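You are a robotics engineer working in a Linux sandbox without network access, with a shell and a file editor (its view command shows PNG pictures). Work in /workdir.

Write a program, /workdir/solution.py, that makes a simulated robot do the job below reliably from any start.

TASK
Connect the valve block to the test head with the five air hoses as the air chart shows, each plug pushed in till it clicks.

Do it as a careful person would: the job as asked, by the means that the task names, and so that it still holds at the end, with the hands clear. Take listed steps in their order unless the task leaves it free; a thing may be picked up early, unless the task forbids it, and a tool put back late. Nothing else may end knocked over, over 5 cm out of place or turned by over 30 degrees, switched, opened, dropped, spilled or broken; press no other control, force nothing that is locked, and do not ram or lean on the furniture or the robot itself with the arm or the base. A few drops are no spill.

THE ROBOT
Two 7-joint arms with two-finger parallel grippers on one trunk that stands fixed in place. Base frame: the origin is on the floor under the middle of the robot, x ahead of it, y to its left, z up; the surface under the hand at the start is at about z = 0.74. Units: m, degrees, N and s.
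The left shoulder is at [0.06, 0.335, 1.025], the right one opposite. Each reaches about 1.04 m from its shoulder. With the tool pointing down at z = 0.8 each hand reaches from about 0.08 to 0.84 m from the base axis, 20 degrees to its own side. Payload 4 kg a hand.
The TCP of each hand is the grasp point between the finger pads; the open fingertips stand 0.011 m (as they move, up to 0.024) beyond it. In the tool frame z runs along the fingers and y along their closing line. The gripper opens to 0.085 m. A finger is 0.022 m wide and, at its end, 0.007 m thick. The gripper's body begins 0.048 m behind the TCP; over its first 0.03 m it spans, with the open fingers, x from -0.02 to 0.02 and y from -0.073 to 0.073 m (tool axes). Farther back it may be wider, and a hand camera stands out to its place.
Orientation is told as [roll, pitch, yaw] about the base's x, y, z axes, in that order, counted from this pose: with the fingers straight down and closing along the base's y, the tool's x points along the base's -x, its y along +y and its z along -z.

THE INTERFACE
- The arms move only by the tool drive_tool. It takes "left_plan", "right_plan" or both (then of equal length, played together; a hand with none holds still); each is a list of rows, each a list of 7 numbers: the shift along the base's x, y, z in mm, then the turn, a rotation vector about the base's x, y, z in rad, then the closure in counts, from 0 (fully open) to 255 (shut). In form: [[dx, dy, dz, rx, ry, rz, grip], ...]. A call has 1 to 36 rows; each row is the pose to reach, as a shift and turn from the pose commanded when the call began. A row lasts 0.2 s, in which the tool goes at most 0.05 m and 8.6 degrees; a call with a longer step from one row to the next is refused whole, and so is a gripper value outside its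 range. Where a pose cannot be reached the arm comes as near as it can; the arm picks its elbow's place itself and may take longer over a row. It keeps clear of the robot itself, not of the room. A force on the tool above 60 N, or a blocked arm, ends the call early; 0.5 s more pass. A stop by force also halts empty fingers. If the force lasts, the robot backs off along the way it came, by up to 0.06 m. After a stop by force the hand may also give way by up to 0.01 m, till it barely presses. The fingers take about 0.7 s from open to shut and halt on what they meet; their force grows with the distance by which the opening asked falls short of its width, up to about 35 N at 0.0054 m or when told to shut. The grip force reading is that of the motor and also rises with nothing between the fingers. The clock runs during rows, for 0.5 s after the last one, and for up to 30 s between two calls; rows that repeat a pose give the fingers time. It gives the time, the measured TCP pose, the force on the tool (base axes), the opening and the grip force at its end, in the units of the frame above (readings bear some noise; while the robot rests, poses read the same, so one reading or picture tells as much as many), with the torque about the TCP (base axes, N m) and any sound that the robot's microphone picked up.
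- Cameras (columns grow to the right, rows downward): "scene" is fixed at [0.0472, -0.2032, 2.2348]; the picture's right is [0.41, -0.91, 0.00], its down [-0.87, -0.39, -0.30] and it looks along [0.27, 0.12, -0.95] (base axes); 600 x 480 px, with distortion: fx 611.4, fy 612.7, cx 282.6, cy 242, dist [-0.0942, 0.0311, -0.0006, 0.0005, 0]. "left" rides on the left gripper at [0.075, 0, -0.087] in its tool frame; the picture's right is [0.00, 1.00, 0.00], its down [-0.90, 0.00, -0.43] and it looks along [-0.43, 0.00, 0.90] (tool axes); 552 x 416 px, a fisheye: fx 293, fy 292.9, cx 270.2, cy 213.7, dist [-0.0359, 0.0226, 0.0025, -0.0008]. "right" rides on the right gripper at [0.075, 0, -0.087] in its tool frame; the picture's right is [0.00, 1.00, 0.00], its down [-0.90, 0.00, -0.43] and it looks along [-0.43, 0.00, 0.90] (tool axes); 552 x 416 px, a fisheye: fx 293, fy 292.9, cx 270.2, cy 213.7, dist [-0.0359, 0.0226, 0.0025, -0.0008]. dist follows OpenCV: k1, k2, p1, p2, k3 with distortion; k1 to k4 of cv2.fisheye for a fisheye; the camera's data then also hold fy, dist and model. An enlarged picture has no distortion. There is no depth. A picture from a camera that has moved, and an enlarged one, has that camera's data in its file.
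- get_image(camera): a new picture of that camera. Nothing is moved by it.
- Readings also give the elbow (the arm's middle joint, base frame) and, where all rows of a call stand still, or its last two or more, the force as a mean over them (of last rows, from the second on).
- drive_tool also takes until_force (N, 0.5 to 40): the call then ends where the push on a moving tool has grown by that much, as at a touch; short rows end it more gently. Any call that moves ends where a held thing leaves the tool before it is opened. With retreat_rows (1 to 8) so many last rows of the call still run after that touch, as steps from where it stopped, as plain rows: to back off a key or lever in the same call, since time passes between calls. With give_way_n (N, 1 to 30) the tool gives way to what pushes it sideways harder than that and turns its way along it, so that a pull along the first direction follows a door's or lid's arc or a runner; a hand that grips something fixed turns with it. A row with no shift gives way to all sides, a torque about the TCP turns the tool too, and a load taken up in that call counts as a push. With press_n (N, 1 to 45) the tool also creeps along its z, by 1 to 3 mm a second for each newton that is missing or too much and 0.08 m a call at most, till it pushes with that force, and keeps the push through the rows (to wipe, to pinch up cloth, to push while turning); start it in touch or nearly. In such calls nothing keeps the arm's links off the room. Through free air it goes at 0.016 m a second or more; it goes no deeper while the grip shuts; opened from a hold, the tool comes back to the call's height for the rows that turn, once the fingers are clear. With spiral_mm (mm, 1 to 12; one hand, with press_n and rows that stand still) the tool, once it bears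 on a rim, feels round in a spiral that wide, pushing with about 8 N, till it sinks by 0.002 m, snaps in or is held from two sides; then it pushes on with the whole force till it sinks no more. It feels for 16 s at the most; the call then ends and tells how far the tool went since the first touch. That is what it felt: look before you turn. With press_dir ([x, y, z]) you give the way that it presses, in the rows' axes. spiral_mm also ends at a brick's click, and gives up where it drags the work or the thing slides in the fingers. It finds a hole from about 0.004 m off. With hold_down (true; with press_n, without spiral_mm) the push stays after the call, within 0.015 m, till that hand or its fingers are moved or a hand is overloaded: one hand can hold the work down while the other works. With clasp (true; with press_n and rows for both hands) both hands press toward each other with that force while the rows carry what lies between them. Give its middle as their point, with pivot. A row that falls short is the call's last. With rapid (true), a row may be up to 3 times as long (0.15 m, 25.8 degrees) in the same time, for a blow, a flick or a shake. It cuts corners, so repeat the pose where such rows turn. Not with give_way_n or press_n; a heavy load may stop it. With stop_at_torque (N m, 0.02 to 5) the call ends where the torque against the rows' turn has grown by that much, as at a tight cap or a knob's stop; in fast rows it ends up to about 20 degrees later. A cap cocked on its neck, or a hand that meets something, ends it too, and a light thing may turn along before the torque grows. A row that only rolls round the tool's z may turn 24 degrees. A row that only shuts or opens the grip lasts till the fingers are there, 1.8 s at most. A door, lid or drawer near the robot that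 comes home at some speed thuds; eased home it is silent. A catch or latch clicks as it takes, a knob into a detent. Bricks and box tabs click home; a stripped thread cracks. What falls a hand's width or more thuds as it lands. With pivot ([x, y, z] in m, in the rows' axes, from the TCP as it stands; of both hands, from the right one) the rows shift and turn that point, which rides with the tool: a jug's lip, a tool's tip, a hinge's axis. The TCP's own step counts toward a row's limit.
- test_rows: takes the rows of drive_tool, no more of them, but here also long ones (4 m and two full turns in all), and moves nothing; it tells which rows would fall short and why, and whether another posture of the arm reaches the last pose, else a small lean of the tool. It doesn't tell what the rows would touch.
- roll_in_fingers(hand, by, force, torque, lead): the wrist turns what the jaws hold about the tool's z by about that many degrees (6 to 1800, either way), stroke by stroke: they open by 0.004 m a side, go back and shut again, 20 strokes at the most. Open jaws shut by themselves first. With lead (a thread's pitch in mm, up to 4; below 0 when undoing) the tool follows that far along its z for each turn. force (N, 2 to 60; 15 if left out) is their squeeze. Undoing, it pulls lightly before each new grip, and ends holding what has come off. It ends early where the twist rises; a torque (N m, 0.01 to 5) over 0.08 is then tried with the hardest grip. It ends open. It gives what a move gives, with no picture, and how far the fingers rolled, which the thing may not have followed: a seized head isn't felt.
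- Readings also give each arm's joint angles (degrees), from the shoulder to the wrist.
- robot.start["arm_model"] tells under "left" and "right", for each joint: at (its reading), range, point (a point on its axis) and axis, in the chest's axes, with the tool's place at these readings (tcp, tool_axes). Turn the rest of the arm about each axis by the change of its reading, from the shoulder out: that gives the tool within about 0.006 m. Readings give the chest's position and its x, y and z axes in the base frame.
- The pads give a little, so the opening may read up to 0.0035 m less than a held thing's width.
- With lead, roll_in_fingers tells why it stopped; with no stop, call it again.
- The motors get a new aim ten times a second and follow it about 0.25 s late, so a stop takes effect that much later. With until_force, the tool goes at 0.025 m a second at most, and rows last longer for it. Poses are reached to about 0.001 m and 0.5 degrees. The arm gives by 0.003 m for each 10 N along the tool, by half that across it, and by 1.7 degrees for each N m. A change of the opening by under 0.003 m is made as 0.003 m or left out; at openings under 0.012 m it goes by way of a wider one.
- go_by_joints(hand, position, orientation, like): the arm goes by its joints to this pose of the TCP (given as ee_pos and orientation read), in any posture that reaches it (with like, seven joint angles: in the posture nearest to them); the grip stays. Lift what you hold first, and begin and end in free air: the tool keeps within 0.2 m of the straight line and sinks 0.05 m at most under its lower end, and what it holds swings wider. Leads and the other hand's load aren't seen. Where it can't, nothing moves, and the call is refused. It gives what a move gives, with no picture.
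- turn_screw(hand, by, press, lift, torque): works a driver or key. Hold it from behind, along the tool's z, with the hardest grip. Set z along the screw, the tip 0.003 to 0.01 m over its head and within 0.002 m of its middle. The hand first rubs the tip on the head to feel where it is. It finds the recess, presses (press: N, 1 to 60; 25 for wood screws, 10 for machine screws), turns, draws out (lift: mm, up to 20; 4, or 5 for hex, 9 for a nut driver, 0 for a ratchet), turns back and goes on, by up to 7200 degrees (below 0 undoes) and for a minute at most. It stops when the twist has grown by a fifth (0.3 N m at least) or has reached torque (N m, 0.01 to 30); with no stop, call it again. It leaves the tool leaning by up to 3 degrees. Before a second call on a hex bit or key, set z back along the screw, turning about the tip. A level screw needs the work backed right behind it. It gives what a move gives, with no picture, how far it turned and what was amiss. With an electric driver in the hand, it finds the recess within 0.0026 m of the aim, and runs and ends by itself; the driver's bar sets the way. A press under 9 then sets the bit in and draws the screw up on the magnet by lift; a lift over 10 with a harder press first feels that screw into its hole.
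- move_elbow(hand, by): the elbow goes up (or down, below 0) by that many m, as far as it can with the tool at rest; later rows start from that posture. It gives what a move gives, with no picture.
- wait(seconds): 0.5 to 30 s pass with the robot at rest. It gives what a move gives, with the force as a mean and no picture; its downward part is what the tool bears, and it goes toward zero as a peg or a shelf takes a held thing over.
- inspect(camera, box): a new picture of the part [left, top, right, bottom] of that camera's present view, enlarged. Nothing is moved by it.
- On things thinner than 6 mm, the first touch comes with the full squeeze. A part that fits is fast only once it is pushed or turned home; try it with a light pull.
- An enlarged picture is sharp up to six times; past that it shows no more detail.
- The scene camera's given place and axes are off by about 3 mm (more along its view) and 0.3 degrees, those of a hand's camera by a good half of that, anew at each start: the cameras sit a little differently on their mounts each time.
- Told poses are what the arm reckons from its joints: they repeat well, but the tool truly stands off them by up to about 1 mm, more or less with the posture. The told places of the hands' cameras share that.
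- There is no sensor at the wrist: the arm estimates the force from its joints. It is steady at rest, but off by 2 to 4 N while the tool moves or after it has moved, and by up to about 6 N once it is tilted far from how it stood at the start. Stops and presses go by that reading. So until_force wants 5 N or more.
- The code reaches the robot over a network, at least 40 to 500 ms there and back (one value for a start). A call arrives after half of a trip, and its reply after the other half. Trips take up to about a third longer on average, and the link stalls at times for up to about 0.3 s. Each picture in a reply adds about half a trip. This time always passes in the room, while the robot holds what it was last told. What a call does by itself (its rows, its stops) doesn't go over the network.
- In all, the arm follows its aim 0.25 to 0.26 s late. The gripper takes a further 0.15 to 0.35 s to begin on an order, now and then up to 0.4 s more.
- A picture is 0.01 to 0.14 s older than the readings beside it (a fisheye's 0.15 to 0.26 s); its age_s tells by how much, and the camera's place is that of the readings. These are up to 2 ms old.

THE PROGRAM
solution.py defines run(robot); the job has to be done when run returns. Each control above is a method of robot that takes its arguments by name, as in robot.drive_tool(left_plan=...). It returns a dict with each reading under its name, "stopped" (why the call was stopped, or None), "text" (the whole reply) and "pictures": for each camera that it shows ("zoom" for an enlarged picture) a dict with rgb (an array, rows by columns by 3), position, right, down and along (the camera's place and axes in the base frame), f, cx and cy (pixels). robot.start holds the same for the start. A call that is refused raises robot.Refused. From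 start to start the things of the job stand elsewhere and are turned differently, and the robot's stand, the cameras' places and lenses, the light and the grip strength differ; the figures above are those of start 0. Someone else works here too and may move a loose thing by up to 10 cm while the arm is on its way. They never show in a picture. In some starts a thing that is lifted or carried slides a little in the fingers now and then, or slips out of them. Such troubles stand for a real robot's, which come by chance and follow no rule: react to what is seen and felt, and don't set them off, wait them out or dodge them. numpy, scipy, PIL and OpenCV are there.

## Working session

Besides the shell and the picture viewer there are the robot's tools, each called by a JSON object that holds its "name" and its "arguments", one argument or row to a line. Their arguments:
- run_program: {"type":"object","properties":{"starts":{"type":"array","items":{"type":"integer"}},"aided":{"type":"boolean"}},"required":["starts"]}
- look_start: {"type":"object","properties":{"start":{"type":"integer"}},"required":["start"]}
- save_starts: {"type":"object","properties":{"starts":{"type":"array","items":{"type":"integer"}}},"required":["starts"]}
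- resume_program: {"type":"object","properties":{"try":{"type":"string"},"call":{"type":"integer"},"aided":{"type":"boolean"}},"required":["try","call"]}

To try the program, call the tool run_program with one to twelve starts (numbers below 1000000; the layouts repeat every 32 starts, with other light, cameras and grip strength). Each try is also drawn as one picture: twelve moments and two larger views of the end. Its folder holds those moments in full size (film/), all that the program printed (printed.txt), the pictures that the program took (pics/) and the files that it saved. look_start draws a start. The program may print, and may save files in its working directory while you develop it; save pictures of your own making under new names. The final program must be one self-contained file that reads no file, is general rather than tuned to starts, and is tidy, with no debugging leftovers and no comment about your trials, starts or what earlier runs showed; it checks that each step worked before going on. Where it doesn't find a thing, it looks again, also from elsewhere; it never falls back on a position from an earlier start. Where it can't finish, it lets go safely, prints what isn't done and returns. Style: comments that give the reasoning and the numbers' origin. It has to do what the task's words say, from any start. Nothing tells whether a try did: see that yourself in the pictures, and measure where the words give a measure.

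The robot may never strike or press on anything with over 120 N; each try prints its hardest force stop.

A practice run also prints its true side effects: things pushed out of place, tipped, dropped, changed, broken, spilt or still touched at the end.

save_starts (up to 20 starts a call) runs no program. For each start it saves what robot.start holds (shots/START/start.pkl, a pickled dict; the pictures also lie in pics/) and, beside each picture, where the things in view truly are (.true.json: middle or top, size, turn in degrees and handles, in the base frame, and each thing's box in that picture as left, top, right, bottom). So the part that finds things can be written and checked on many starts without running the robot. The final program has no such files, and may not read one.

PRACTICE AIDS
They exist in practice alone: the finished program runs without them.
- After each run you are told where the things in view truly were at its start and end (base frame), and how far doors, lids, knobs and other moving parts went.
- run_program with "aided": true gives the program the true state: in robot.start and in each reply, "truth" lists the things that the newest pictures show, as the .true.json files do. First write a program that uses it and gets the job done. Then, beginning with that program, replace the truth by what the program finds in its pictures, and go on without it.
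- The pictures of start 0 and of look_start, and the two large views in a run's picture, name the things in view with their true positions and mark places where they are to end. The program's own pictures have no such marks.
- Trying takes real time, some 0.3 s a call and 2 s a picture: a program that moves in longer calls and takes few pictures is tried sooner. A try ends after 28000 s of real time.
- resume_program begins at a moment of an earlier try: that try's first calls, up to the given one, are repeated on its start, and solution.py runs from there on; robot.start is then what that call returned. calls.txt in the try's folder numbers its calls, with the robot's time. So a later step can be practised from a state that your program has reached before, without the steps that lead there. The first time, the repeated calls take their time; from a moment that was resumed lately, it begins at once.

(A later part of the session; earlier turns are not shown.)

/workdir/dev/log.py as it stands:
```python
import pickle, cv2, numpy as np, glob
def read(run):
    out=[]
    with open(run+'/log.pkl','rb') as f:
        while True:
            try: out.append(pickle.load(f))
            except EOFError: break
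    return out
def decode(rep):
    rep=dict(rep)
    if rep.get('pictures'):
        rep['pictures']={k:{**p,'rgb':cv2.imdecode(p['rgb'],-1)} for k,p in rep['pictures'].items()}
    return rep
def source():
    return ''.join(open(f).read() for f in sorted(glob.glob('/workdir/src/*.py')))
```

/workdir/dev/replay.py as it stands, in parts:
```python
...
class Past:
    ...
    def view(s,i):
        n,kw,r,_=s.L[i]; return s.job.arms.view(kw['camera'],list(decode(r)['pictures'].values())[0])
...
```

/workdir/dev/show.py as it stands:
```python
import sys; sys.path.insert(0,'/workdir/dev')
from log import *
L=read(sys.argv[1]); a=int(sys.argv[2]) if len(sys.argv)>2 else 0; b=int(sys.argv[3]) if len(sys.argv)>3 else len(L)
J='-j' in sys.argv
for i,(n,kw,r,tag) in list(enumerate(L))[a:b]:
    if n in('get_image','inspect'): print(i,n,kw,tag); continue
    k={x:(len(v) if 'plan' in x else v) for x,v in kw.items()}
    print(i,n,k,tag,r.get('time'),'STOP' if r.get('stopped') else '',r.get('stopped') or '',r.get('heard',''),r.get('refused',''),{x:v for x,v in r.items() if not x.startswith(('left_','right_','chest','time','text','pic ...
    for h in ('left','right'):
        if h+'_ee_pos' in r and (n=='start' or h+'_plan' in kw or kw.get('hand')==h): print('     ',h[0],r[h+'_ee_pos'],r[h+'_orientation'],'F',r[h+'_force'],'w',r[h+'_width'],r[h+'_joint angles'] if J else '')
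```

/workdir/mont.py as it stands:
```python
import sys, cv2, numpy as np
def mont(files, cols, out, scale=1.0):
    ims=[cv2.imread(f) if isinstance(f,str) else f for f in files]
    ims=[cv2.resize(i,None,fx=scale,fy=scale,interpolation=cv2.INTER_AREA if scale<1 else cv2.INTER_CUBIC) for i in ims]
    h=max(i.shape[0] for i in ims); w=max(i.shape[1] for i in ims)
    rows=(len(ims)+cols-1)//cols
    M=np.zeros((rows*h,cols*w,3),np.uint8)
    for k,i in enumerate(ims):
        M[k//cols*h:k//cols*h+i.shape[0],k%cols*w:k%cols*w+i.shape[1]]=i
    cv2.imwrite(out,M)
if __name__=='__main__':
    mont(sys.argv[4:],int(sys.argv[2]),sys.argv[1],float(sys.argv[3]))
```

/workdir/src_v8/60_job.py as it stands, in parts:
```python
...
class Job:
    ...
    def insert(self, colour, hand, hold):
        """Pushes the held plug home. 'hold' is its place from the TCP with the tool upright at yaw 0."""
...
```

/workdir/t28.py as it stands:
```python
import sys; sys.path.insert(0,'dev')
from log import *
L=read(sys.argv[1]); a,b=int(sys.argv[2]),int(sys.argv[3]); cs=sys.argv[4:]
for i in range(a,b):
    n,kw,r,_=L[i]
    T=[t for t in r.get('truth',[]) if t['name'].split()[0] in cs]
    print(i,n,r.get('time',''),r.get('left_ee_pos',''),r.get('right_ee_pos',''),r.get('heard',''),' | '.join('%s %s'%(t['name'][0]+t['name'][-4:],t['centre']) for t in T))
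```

```bash
cd /workdir && grep -v " seat \| press \| hold \|lying" runs/052_start160/notes.txt | cut -c1-170 | head -70; python mont.py view/m.png 3 0.7 $(ls runs/052_start160/map_*.png | head -18)
```

```text
[19] round blue [] 3.15 shift yellow left g1.33 at [0.484 0.294] yaw 98 by [-0.01  -0.079] turn 16 o24 lift 25 cost 0.00
[33] round yellow [] 2.98 shift red right g0.65 at [ 0.345 -0.151] yaw -103 by [-0.041 -0.044] turn -12 o17 lift 25 cost 0.13
[41] unwind left [-84.4, 15.4, -85.2, 104.7, 15.5, 74.7, 175.5]
[46] round yellow [] 3.36 shift green right g0.41 at [ 0.268 -0.322] yaw 248 by [ 0.037 -0.015] turn 0 o24 lift 25 cost 0.00
[54] unwind left [-84.3, 14.5, -84.7, 105.1, 15.0, 74.1, 175.5]
[59] round yellow [] 2.55 shift white left g0.29 at [ 0.494 -0.061] yaw 96 by [-0.121 -0.104] turn 0 o17 lift 25 cost 0.97
[83] round white [] 0 None
[91] PRINT Trying again: the right fingers shut on 12.7 mm
[96] round white [] 0 None
[104] PRINT Trying again: the right fingers shut on 12.5 mm
[109] round white [] 0.507 shift white right g-0.18 at [ 0.363 -0.1  ] yaw -76 by [0.078 0.019] turn 0 o17 lift 25 cost 0.13
[117] PRINT Trying again: the right fingers shut on 11.2 mm
[122] round green [] 1.1 shift white right g0.43 at [ 0.363 -0.103] yaw -75 by [0.077 0.02 ] turn 0 o17 lift 25 cost 0.13
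[130] unwind left [-84.4, 14.8, -85.1, 105.0, 15.4, 74.3, 175.2]
[135] round green [] 1.11 shift white right g0.33 at [ 0.476 -0.271] yaw -46 by [-0.014 -0.014] turn -4 o17 lift 25 cost 0.10
[143] unwind left [-84.9, 14.8, -85.6, 105.2, 15.3, 74.0, 174.9]
[148] round red [] 0.407 shift red left g0.26 at [0.411 0.218] yaw 73 by [ 0.019 -0.006] turn 0 o17 lift 25 cost 0.10
[169] unwind right [-144.0, -34.0, -155.4, 92.5, -15.6, 55.3, 173.6]
[174] round blue [] 0.8 shift white left g0.10 at [0.326 0.071] yaw 91 by [0.02 0.  ] turn -4 o17 lift 25 cost 0.33
[198] round None [] 0.8 shift green left g0.22 at [0.314 0.2  ] yaw 98 by [-0.04  -0.005] turn 8 o24 lift 25 cost 0.43
[201] PRINT Trying again: stopped in row 5 (left hand): the force on the tool changed by as much as was asked; the commanded pose now lies on the row's line, as far along
[206] round None [] 0.8 shift white left g0.25 at [0.329 0.116] yaw 90 by [0.021 0.077] turn 0 o17 lift 25 cost 0.33
[217] round None [] 0.8 shift green right g0.40 at [ 0.289 -0.262] yaw 270 by [ 0.026 -0.097] turn -20 o24 lift 25 cost 0.20
[225] unwind left [-79.0, 35.3, -103.9, 105.3, 34.4, 85.2, 149.1]
[230] round None [] 0.8 shift green right g0.48 at [ 0.313 -0.363] yaw 270 by [ 0.021 -0.077] turn 0 o24 lift 25 cost 0.30
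[238] unwind left [-84.1, 14.8, -84.7, 104.9, 15.1, 74.2, 175.4]
[243] round None [] 0.8 shift white right g0.40 at [ 0.452 -0.313] yaw -59 by [-0.001  0.06 ] turn 0 o17 lift 25 cost 0.30
[251] unwind left [-84.4, 15.8, -85.9, 104.9, 16.2, 74.5, 174.2]
[256] round None [] 0.8 shift green right g0.33 at [ 0.323 -0.393] yaw 270 by [ 0.082 -0.057] turn -20 o24 lift 25 cost 0.40
[264] unwind left [-83.8, 14.7, -84.5, 105.0, 15.4, 74.3, 175.2]
[272] round None [] 0.8 shift white right g0.39 at [ 0.419 -0.235] yaw -62 by [-0.051  0.031] turn -12 o17 lift 25 cost 0.40
[280] unwind left [-84.0, 15.1, -84.9, 104.8, 15.6, 74.5, 174.7]
[285] round white [] 0 None
[293] PRINT Trying again: the left fingers shut on 11.2 mm
[298] round white [] 0 None
[307] PRINT Trying again: the left fingers shut on 11.2 mm
[312] round white [] 0 None
[320] PRINT Trying again: the left fingers shut on 11.2 mm
[325] round white [] 0 None
[333] PRINT Trying again: the left fingers shut on 11.2 mm
[338] round white [] 0 None
[346] PRINT Trying again: the left fingers shut on 11.2 mm
[351] round white [] 0 None
[359] PRINT Trying again: the left fingers shut on 11.2 mm
[364] round white [] 0 None
[372] PRINT Trying again: the left fingers shut on 11.2 mm
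[377] round white [] 0 None
[385] PRINT Trying again: the left fingers shut on 11.2 mm
[388] unwind left [-29.4, 44.8, -103.1, 98.3, 43.4, 93.3, 104.2]
[393] round white [] 0 None
[401] PRINT Trying again: the left fingers shut on 11.2 mm
[406] round white [] 0 None
[414] PRINT Trying again: the left fingers shut on 11.2 mm
[419] round white [] 0 None
[427] PRINT Trying again: the left fingers shut on 11.2 mm
[432] round white [] 0 None
[440] PRINT Trying again: the left fingers shut on 11.2 mm
[445] round white [] 0 None
[453] PRINT Trying again: the left fingers shut on 11.2 mm
[458] round white [] 0 None
[466] PRINT Trying again: the left fingers shut on 11.2 mm
[471] round white [] 0 None
[479] PRINT Trying again: the left fingers shut on 12.5 mm
[482] unwind left [-30.3, 44.2, -102.7, 98.6, 42.9, 92.2, 105.2]
[487] round white [] 0 None
[495] PRINT Trying again: the left fingers shut on 11.2 mm
[500] round white [] 0 None
[508] PRINT Trying again: the left fingers shut on 11.2 mm
[513] round white [] 0 None
[521] PRINT Trying again: the left fingers shut on 11.5 mm
```

View /workdir/view/m.png

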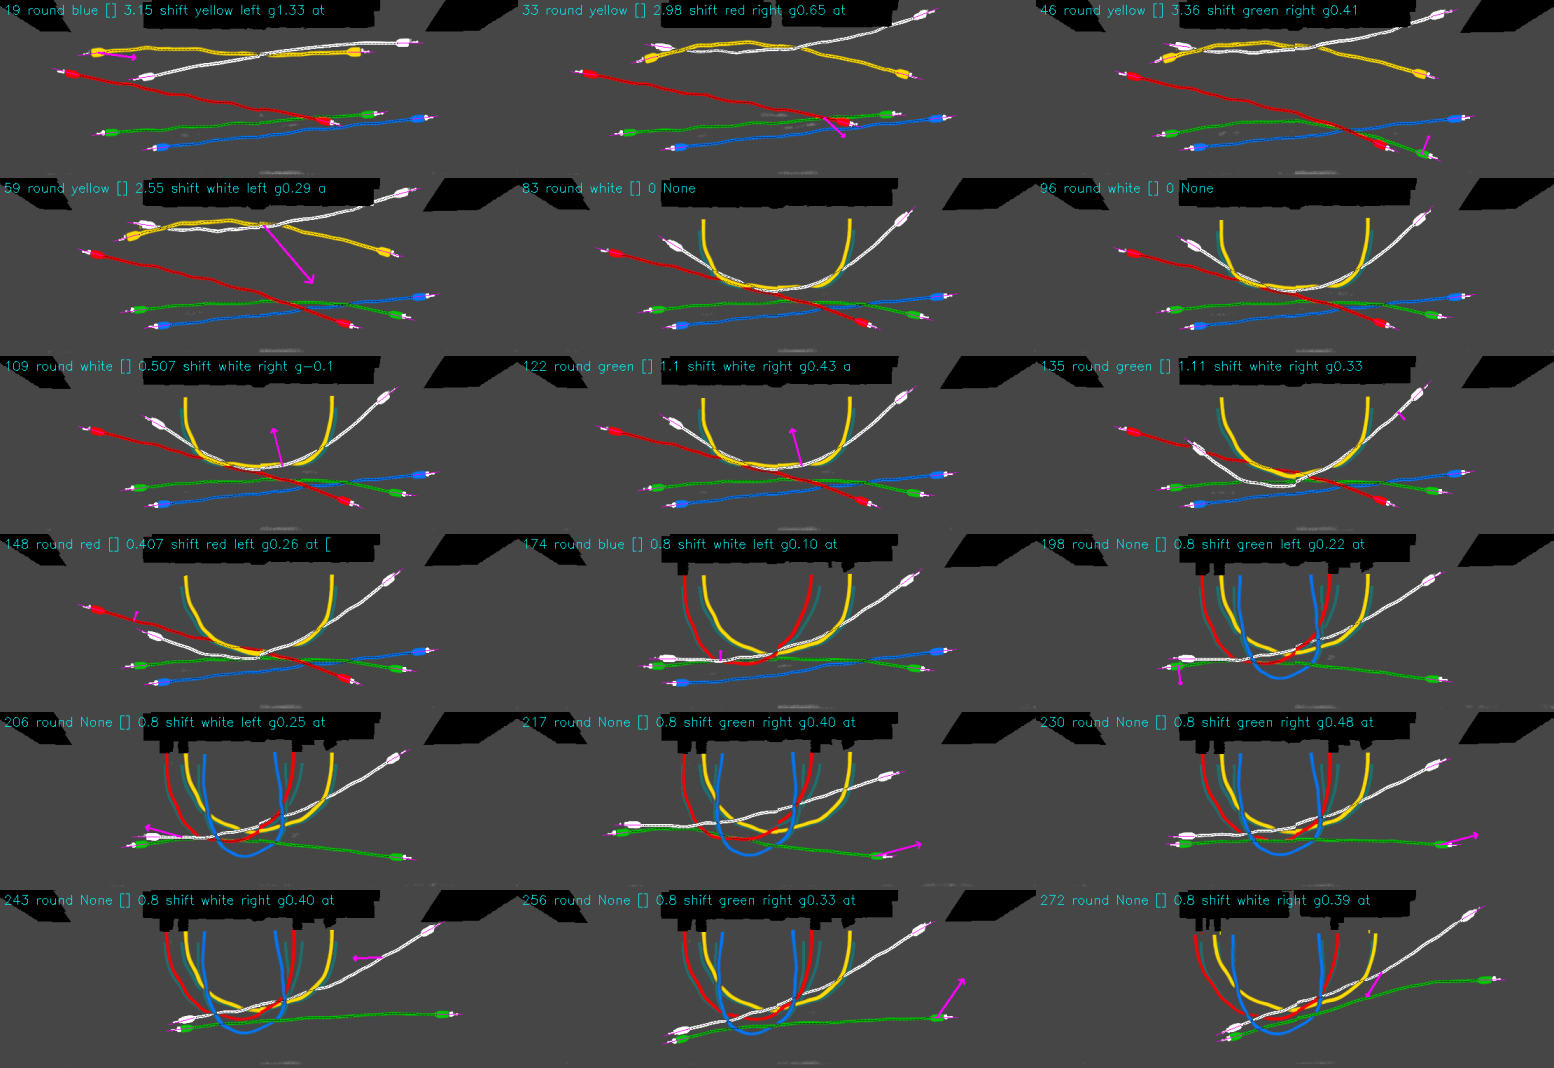

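```bash
cd /workdir && grep "lying" runs/052_start160/notes.txt | cut -c1-170 | head -24; python t28.py runs/052_start160 84 92 white | cut -c1-250;  python t28.py runs/052_start160 286 294 white | cut -c1-250; cat > t41.py <<'E'
import sys; sys.path.insert(0,'dev')
from replay import *
P=Past('runs/'+sys.argv[1]); ims=[]
for i in map(int,sys.argv[2:]):
    v=P.view(i); ims.append(cv2.resize(v.rgb[...,::-1].astype(np.uint8),(480,480)))
cv2.imwrite('view/m.png',np.hstack(ims))
E
python dev/show.py runs/052_start160 84 88 | grep inspect | cut -c1-100; python dev/show.py runs/052_start160 286 290 | grep inspect | cut -c1-100
```

```text
[61] lying yellow left [-0.6 -0.   0. ] 0.935 None
[62] lying yellow right [-1.9 -1.8 -0.1] 0.945 None
[85] lying white left [-1.4 -0.9  0.1] 0.986 None
[86] lying white right [-2.6  2.5 -0. ] 0.986 None
[98] lying white left [-0.4 -0.2  0.3] 0.971 None
[99] lying white right [-1.5  0.4 -0.1] 0.897 None
[111] lying white left [1.1 0.9 0.3] 0.943 None
[112] lying white right [-0.6  0.2 -0.1] 0.812 None
[150] lying red left [-0.1 -2.  -0.1] 0.946 None
[151] lying red right [ 0.4 -1.4  0.2] 0.989 None
[176] lying blue left [0.8 1.7 0. ] 0.946 None
[177] lying blue right [ 1.5 -0.1 -0.1] 0.946 None
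[287] lying white left [0.8 0.7 0.1] 0.971 None
[288] lying white right [-0.5  2.   0.2] 0.986 None
[300] lying white left [-0.   0.9  0.2] 0.957 None
[301] lying white right [-1.5  1.8  0.2] 0.971 None
[314] lying white left [1.1 2.1 0.1] 0.942 None
[315] lying white right [-2.   2.2  0.2] 0.971 None
[327] lying white left [ 1.5 -0.   0.1] 0.971 None
[328] lying white right [0.  2.3 0.1] 0.971 None
[340] lying white left [1.2 0.4 0.1] 0.913 None
[341] lying white right [-1.2  2.5  0.1] 0.971 None
[353] lying white left [ 0.9  1.7 -0. ] 0.884 None
[354] lying white right [-0.1  0.3  0.1] 0.942 None
84 drive_tool 181.0 [0.4883, 0.2315, 0.8897] [0.5597, -0.3694, 0.8912]  whose [0.402, -0.082, 0.746] | wplug [0.455, 0.175, 0.749] | wplug [0.509, -0.322, 0.749]
85 inspect     whose [0.402, -0.082, 0.746] | wplug [0.455, 0.175, 0.749] | wplug [0.509, -0.322, 0.749]
86 inspect     whose [0.402, -0.082, 0.746] | wplug [0.455, 0.175, 0.749] | wplug [0.509, -0.322, 0.749]
87 drive_tool 184.6 [0.4494, 0.1658, 0.79] [0.5036, -0.3146, 0.7911]  whose [0.402, -0.082, 0.746] | wplug [0.455, 0.175, 0.749] | wplug [0.509, -0.322, 0.749]
88 drive_tool 186.7 [0.4498, 0.1661, 0.7651] [0.5036, -0.3147, 0.7911]  whose [0.402, -0.082, 0.746] | wplug [0.455, 0.175, 0.749] | wplug [0.509, -0.322, 0.749]
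89 drive_tool 188.7 [0.4498, 0.1662, 0.7651] [0.5039, -0.3152, 0.7735]  whose [0.402, -0.082, 0.746] | wplug [0.455, 0.175, 0.749] | wplug [0.509, -0.322, 0.749]
90 drive_tool 189.8 [0.4498, 0.1662, 0.7651] [0.5038, -0.315, 0.7745]  whose [0.402, -0.082, 0.746] | wplug [0.455, 0.175, 0.749] | wplug [0.509, -0.322, 0.749]
91 drive_tool 191.3 [0.4498, 0.1661, 0.7651] [0.5038, -0.3151, 0.7747]  whose [0.402, -0.081, 0.746] | wplug [0.455, 0.175, 0.749] | wplug [0.51, -0.322, 0.748]
286 drive_tool 642.9 [0.2646, 0.186, 0.8895] [0.5245, -0.4528, 0.8905]  whose [0.371, -0.145, 0.746] | wplug [0.291, 0.127, 0.748] | wplug [0.484, -0.399, 0.748]
287 inspect     whose [0.371, -0.145, 0.746] | wplug [0.291, 0.127, 0.748] | wplug [0.484, -0.399, 0.748]
288 inspect     whose [0.371, -0.145, 0.746] | wplug [0.291, 0.127, 0.748] | wplug [0.484, -0.399, 0.748]
289 drive_tool 646.4 [0.2933, 0.1181, 0.7898] [0.4792, -0.3906, 0.7906]  whose [0.371, -0.145, 0.746] | wplug [0.291, 0.127, 0.748] | wplug [0.484, -0.399, 0.748]
290 drive_tool 648.1 [0.2947, 0.1177, 0.7755] [0.4792, -0.3907, 0.7909]  whose [0.371, -0.144, 0.746] | wplug [0.291, 0.127, 0.748] | wplug [0.484, -0.399, 0.748]
291 drive_tool 649.2 [0.2948, 0.1174, 0.7765] [0.4792, -0.3907, 0.7908]  whose [0.371, -0.144, 0.746] | wplug [0.291, 0.127, 0.748] | wplug [0.484, -0.399, 0.748]
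292 drive_tool 651.3 [0.2948, 0.1174, 0.7764] [0.4788, -0.3908, 0.7659]  whose [0.371, -0.144, 0.746] | wplug [0.291, 0.127, 0.748] | wplug [0.484, -0.399, 0.748]
293 drive_tool 652.8 [0.2949, 0.1173, 0.7767] [0.4788, -0.3909, 0.766]  whose [0.372, -0.144, 0.746] | wplug [0.292, 0.127, 0.748] | wplug [0.485, -0.399, 0.748]
85 inspect {'camera': 'left', 'box': [212, 31, 332, 151]} 
86 inspect {'camera': 'right', 'box': [210, 31, 330, 151]} 
287 inspect {'camera': 'left', 'box': [210, 30, 330, 150]} 
288 inspect {'camera': 'right', 'box': [211, 32, 331, 152]} 
```

```bash
cd /workdir && python dev/show.py runs/052_start160 87 93 | cut -c1-220; python dev/show.py runs/052_start160 289 295 | cut -c1-220; python t41.py 052_start160 86 287 288
```

```text
87 drive_tool {'left_plan': 10, 'right_plan': 10}  184.6     {"left joints allow a turn about the tool's z of": [140.0, -330.0], "right joints allow a turn about the tool's z of": [360.0, -100.0]}
      l [0.4494, 0.1658, 0.79] [0.2, -0.1, 61.0] F [0.5, 0.6, 0.5] w 0.0245 
      r [0.5036, -0.3146, 0.7911] [0.2, 0.0, -49.2] F [-1.4, -1.2, 0.3] w 0.024 
88 drive_tool {'left_plan': 7, 'until_force': 10}  186.7     {"left joints allow a turn about the tool's z of": [140.0, -330.0]}
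      l [0.4498, 0.1661, 0.7651] [0.1, -0.1, 61.1] F [-0.2, 0.9, 1.5] w 0.0245 
89 drive_tool {'right_plan': 7, 'until_force': 10}  188.7 STOP stopped in row 7 (right hand): the force on the tool changed by as much as was asked; the commanded pose now lies on the row's line, as far along as the tool
      r [0.5039, -0.3152, 0.7735] [0.7, -0.2, -49.2] F [1.1, -1.2, -2.2] w 0.024 
90 drive_tool {'right_plan': 2}  189.8     {"right joints allow a turn about the tool's z of": [360.0, -100.0]}
      r [0.5038, -0.315, 0.7745] [0.6, -0.2, -49.2] F [1.4, -1.3, -2.6] w 0.024 
91 drive_tool {'left_plan': 2, 'right_plan': 2}  191.3     {"left joints allow a turn about the tool's z of": [140.0, -330.0], "right joints allow a turn about the tool's z of": [360.0, -100.0]}
      l [0.4498, 0.1661, 0.7651] [0.1, -0.1, 61.1] F [-0.1, 1.1, 1.2] w 0.0165 
      r [0.5038, -0.3151, 0.7747] [0.6, -0.2, -49.2] F [1.4, -1.4, -2.1] w 0.0127 
92 drive_tool {'left_plan': 2, 'right_plan': 2}  192.6     {"left joints allow a turn about the tool's z of": [140.0, -330.0], "right joints allow a turn about the tool's z of": [360.0, -100.0]}
      l [0.4498, 0.1661, 0.7651] [0.1, -0.1, 61.1] F [0.1, 1.3, 1.2] w 0.0235 
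      r [0.5038, -0.3151, 0.7747] [0.6, -0.2, -49.2] F [1.5, -1.3, -2.7] w 0.0235 
289 drive_tool {'left_plan': 10, 'right_plan': 10}  646.4     {"left joints allow a turn about the tool's z of": [220.0, -270.0], "right joints allow a turn about the tool's z of": [360.0, -100.0]}
      l [0.2933, 0.1181, 0.7898] [0.1, 0.1, 111.3] F [1.8, 1.4, 0.3] w 0.0235 
      r [0.4792, -0.3906, 0.7906] [0.1, -0.1, -50.4] F [0.9, -0.3, -1.3] w 0.0245 
290 drive_tool {'left_plan': 6, 'until_force': 10}  648.1 STOP stopped in row 5 (left hand): the force on the tool changed by as much as was asked; the commanded pose now lies on the row's line, as far along as the tool 
      l [0.2947, 0.1177, 0.7755] [-0.2, -0.3, 110.8] F [0.6, 0.9, 2.1] w 0.024 
291 drive_tool {'left_plan': 2}  649.2     {"left joints allow a turn about the tool's z of": [220.0, -270.0]}
      l [0.2948, 0.1174, 0.7765] [-0.2, -0.3, 110.8] F [1.0, 0.8, 0.5] w 0.0235 
292 drive_tool {'right_plan': 7, 'until_force': 10}  651.3     {"right joints allow a turn about the tool's z of": [360.0, -100.0]}
      r [0.4788, -0.3908, 0.7659] [0.1, -0.2, -50.3] F [-0.4, -0.5, 0.1] w 0.0245 
293 drive_tool {'left_plan': 2, 'right_plan': 2}  652.8     {"left joints allow a turn about the tool's z of": [220.0, -270.0], "right joints allow a turn about the tool's z of": [360.0, -100.0]}
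      l [0.2949, 0.1173, 0.7767] [-0.2, -0.3, 110.8] F [1.3, 0.7, 1.3] w 0.0112 
      r [0.4788, -0.3909, 0.766] [0.1, -0.2, -50.4] F [-0.3, -0.4, 0.1] w 0.016 
294 drive_tool {'left_plan': 2, 'right_plan': 2}  654.3     {"left joints allow a turn about the tool's z of": [220.0, -270.0], "right joints allow a turn about the tool's z of": [360.0, -100.0]}
      l [0.2947, 0.1175, 0.776] [-0.2, -0.3, 110.8] F [1.0, 0.1, 1.5] w 0.024 
      r [0.4788, -0.3909, 0.766] [0.1, -0.2, -50.4] F [-0.5, -0.2, -0.4] w 0.0248 
```

View /workdir/view/m.png

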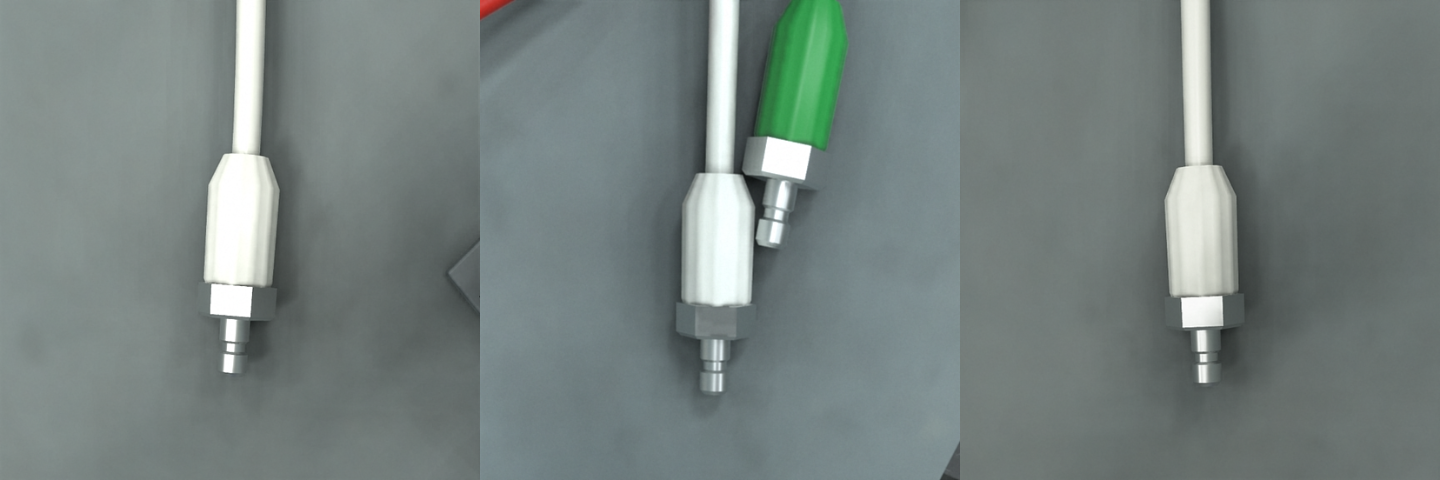

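```bash
cd /workdir && for s in 171 203 145 177; do echo == $s; grep " round \|PRINT" runs/052_start$s/notes.txt | cut -c1-130; done; python mont.py view/m.png 3 0.7 $(ls runs/052_start145/map_*.png | head -18)
```

```text
== 171
[17] round green [] 2.66 shift white right g1.85 at [ 0.499 -0.451] yaw 270 by [-0.033  0.023] turn 8 o24 lift 25 cost 0.00
[28] round yellow [] 1.81 shift white right g1.24 at [ 0.502 -0.192] yaw -110 by [0.011 0.016] turn -4 o17 lift 25 cost 0.10
[39] round yellow [] 0.406 shift blue right g-0.10 at [ 0.354 -0.186] yaw -106 by [ 0.015 -0.058] turn 0 o17 lift 25 cost 0.13
[66] round white [] 1.02 shift blue right g0.31 at [ 0.335 -0.261] yaw -100 by [-0.014  0.014] turn -4 o17 lift 25 cost 0.00
[77] round white [] 0.00266 None
[101] round blue ['blue'] 1 None
[127] round green [] 0.333 shift red left g0.32 at [0.31  0.165] yaw 90 by [-0.    0.02] turn 0 o17 lift 25 cost 0.00
[138] round green [] 0 None
[162] round red [] 0 None
[195] PRINT All five hoses are connected as the chart shows.
[195] PRINT cpu 34.1
== 203
[17] round green [] 2.66 shift white right g1.96 at [ 0.502 -0.384] yaw -94 by [-0.031  0.025] turn -8 o17 lift 25 cost 0.00
[28] round yellow [] 0.769 shift blue right g0.27 at [ 0.334 -0.252] yaw -102 by [0.018 0.008] turn 4 o17 lift 25 cost 0.00
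[34] PRINT Trying again: stopped in row 2 (right hand): the force on the tool changed by as much as was asked; the commanded pose 
[39] round yellow [] 0.766 shift yellow right g0.09 at [ 0.527 -0.354] yaw 270 by [-0.016  0.011] turn 4 o24 lift 25 cost 0.00
[63] round white [] 1.01 shift blue right g0.26 at [ 0.335 -0.446] yaw 270 by [ 0.052 -0.193] turn -40 o24 lift 25 cost 0.10
[74] round green [] 1.98 shift blue right g1.10 at [ 0.424 -0.459] yaw -90 by [-0.04   0.069] turn 0 o17 lift 25 cost 0.20
[85] round white [] 1.4 shift blue right g0.43 at [ 0.388 -0.507] yaw -84 by [0.016 0.037] turn 0 o17 lift 25 cost 0.30
[96] round white [] 0.405 shift green left g0.30 at [0.391 0.054] yaw 90 by [-0.033  0.023] turn 0 o17 lift 25 cost 0.00
[120] round green [] 0.405 shift green left g0.35 at [0.391 0.054] yaw 90 by [-0.033 -0.023] turn 0 o17 lift 25 cost 0.00
[131] round blue [] 0 None
[143] PRINT Trying again: the blue plug has shifted too far in the left hand
[149] round green [] 0 None
[173] round blue [] 0 None
[197] round red [] 0 None
[230] PRINT All five hoses are connected as the chart shows.
[230] PRINT cpu 50.7
== 145
[23] round white [] 2.19 shift white left g0.66 at [ 0.479 -0.064] yaw 97 by [0.006 0.04 ] turn 8 o17 lift 25 cost 0.00
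[40] round red [] 1.48 shift blue left g-0.07 at [ 0.463 -0.099] yaw 33 by [-0.168 -0.108] turn 40 o17 lift 25 cost 0.06
[70] round yellow [] 2.73 shift blue right g0.73 at [ 0.337 -0.283] yaw -92 by [-0.064 -0.21 ] turn 44 o17 lift 25 cost 0.00
[83] round yellow [] 1.73 shift yellow right g0.65 at [ 0.449 -0.236] yaw 278 by [-0.023 -0.055] turn 0 o24 lift 25 cost 0.00
[96] round yellow [] 0.93 shift yellow right g0.57 at [ 0.414 -0.019] yaw -82 by [-0.04  -0.006] turn -8 o17 lift 25 cost 0.10
[109] round blue [] 0.125 None
[117] PRINT Trying again: stopped in row 3 (left hand): the held thing left the tool; the commanded pose is now the measured one
[125] round blue ['blue'] 1.06 None
[133] PRINT Trying again: the right fingers shut on 0.0 mm
[138] round white [] 1.06 shift blue left g0.00 at [ 0.388 -0.199] yaw 46 by [-0.011  0.059] turn -12 o17 lift 25 cost 0.10
[162] round yellow [] 2.69 shift yellow left g0.77 at [ 0.38  -0.022] yaw 97 by [ 0.036 -0.048] turn 12 o17 lift 25 cost 0.20
[173] round yellow [] 1.7 None
[199] round None [] 1.78 None
[199] PRINT Trying again: none of the loose hoses can be gripped
[206] round blue ['blue'] 1.77 None
[258] PRINT Trying again: the blue plug didn't click in
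[265] round blue ['blue'] 1.77 None
[292] round green [] 0 None
[346] PRINT All five hoses are connected as the chart shows.
[346] PRINT cpu 69.8
== 177
[23] round red [] 2.19 shift yellow right g0.66 at [ 0.46  -0.199] yaw -79 by [-0.004 -0.06 ] turn -12 o17 lift 25 cost 0.00
[42] round red [] 2.19 shift white right g0.58 at [ 0.494 -0.379] yaw 270 by [0.02  0.035] turn 0 o24 lift 25 cost 0.00
[61] round red [] 1.48 shift blue left g-0.05 at [ 0.419 -0.139] yaw 42 by [-0.147  0.164] turn 44 o17 lift 25 cost 0.00
[91] round yellow [] 2.6 shift blue right g0.55 at [ 0.337 -0.286] yaw -96 by [-0.08  -0.205] turn 44 o17 lift 25 cost 0.00
[104] round yellow [] 1.67 shift yellow right g0.81 at [ 0.421 -0.031] yaw -84 by [ 0.053 -0.029] turn -12 o17 lift 25 cost 0.10
[117] round blue [] 1.69 shift yellow left g0.85 at [0.384 0.237] yaw 120 by [-0.   -0.08] turn 16 o24 lift 25 cost 0.20
[128] round blue [] 0.957 shift yellow right g0.18 at [ 0.494 -0.364] yaw 270 by [-0.016 -0.011] turn 4 o24 lift 25 cost 0.59
[152] round green [] 0.853 shift yellow right g0.19 at [ 0.494 -0.364] yaw 270 by [-0.016 -0.011] turn 4 o24 lift 25 cost 0.57
[176] round None [] 0.8 shift yellow right g0.20 at [ 0.494 -0.364] yaw 270 by [-0.02  0.  ] turn -4 o24 lift 25 cost 0.59
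[181] PRINT Trying again: the right fingers shut on 0.0 mm
[188] round None [] 0.8 shift white right g0.02 at [ 0.513 -0.342] yaw 278 by [-0.059 -0.008] turn -12 o24 lift 25 cost 0.55
[193] PRINT Trying again: the right fingers shut on 0.0 mm
[200] round yellow [] 1.19 shift white left g0.07 at [0.455 0.249] yaw 98 by [ 0.008 -0.059] turn 12 o24 lift 25 cost 0.20
[224] round None [] 1.28 shift white right g0.55 at [ 0.488 -0.049] yaw -84 by [-0.119 -0.012] turn -24 o17 lift 25 cost 0.20
[237] round white [] 0 None
[270] PRINT All five hoses are connected as the chart shows.
[270] PRINT cpu 78
```

View /workdir/view/m.png

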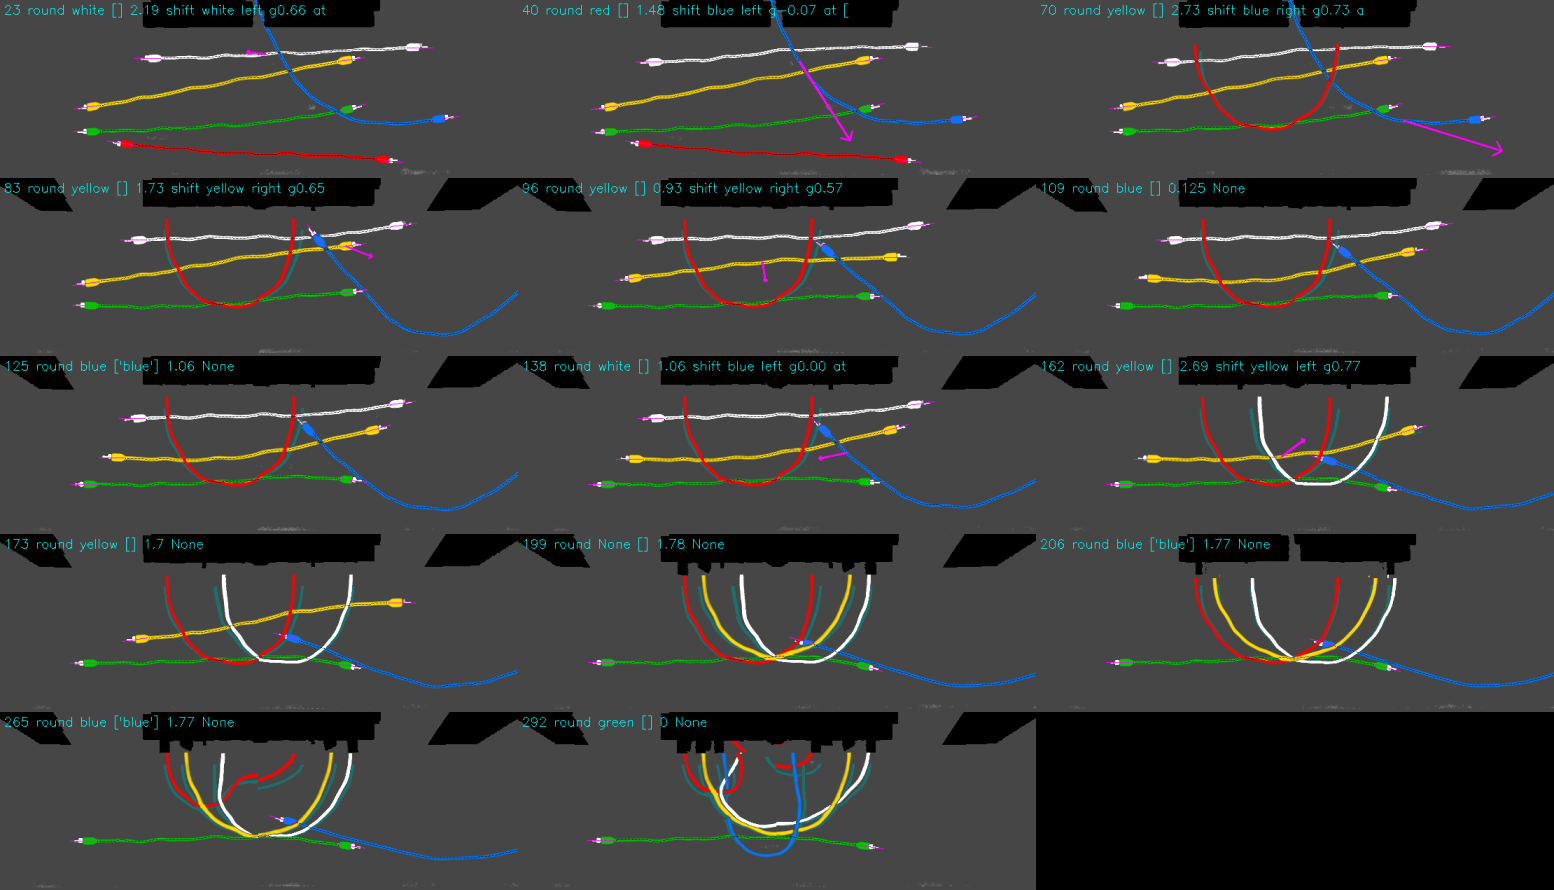

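```bash
cd /workdir && ls && wc -l src/*.py && diff -r src src_v8
```

```text
base_exp.py
build.sh
dev
exp1.py
exp2.py
final.sh
geo.py
mont.py
pics
runs
shots
solution.py
solution_final_v1.py
src
src_v1
src_v2
src_v3
src_v4
src_v5
src_v6
src_v7
src_v8
start0
t1.py
t10.py
t11.py
t12.py
t13.py
t14.py
t15.py
t16.py
t17.py
t18.py
t19.py
t2.py
t20.py
t21.py
t22.py
t23.py
t24.py
t25.py
t26.py
t27.py
t28.py
t29.py
t3.py
t30.py
t31.py
t32.py
t33.py
t34.py
t35.py
t36.py
t37.py
t38.py
t39.py
t4.py
t40.py
t41.py
t5.py
t6.py
t7.py
t8.py
t9.py
view
     7 src/00_doc.py
   144 src/10_core.py
    81 src/20_ports.py
    99 src/25_chart.py
   236 src/30_map.py
   162 src/35_plug.py
   493 src/40_plan.py
   160 src/50_arms.py
   537 src/60_job.py
  1919 total
diff -r src/40_plan.py src_v8/40_plan.py
141,145d140
< def sprung(chains, link):
<     """The chains lying straight on from that link."""
<     return chains[..., [link]] + (np.arange(LINKS + 1) - link) * np.diff(chains)[..., [link]]
< 
< 
419,429d413
<     def springs(self, colour, link, held, hands):
<         """The risk that these plugs roll, so that a bowed hose springs straight toward the bench's edge.
< 
<         It may go over, or knock a hose off that lies there.
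<         """
<         chains = np.concatenate([np.broadcast_to(self.chains[colour], held[:1].shape), held]) - self.bench.middle[0]
<         lying, straight = (c.real[..., [END[hand] for hand in hands]] for c in (chains, sprung(chains, link)))
<         # A hose's own wiggles make for 4 cm of seeming bow.
<         risk = ramp(lying - straight, 0.04, 0.12) * ramp(straight, FRONT_EDGE + 0.14, FRONT_EDGE + 0.05)
<         return 0.6 * np.maximum.accumulate(risk.max(-1, initial=0.0))[1:]
< 
462,463c446,447
<                 allowed &= ((sprung(held, link)[..., end].real - self.bench.middle[0] > -0.24)
<                             | (outcomes[..., end].real - self.bench.middle[0] > -0.16))
---
>                 sprung = held[..., link] - links * (held[..., link + 1] - held[..., link]) - flat(self.bench.middle)
>                 allowed &= (sprung.real > -0.24) | (outcomes[..., end].real - self.bench.middle[0] > -0.16)
474,475c458
<         risks = (0.6 * abs(moves) + 0.15 * high + self.bumps(colour, place, outcomes)
<                  + self.springs(colour, link, held, self.plugs[colour].keys() - caught))[allowed]
---
>         risks = (0.6 * abs(moves) + 0.15 * high + self.bumps(colour, place, outcomes))[allowed]
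```

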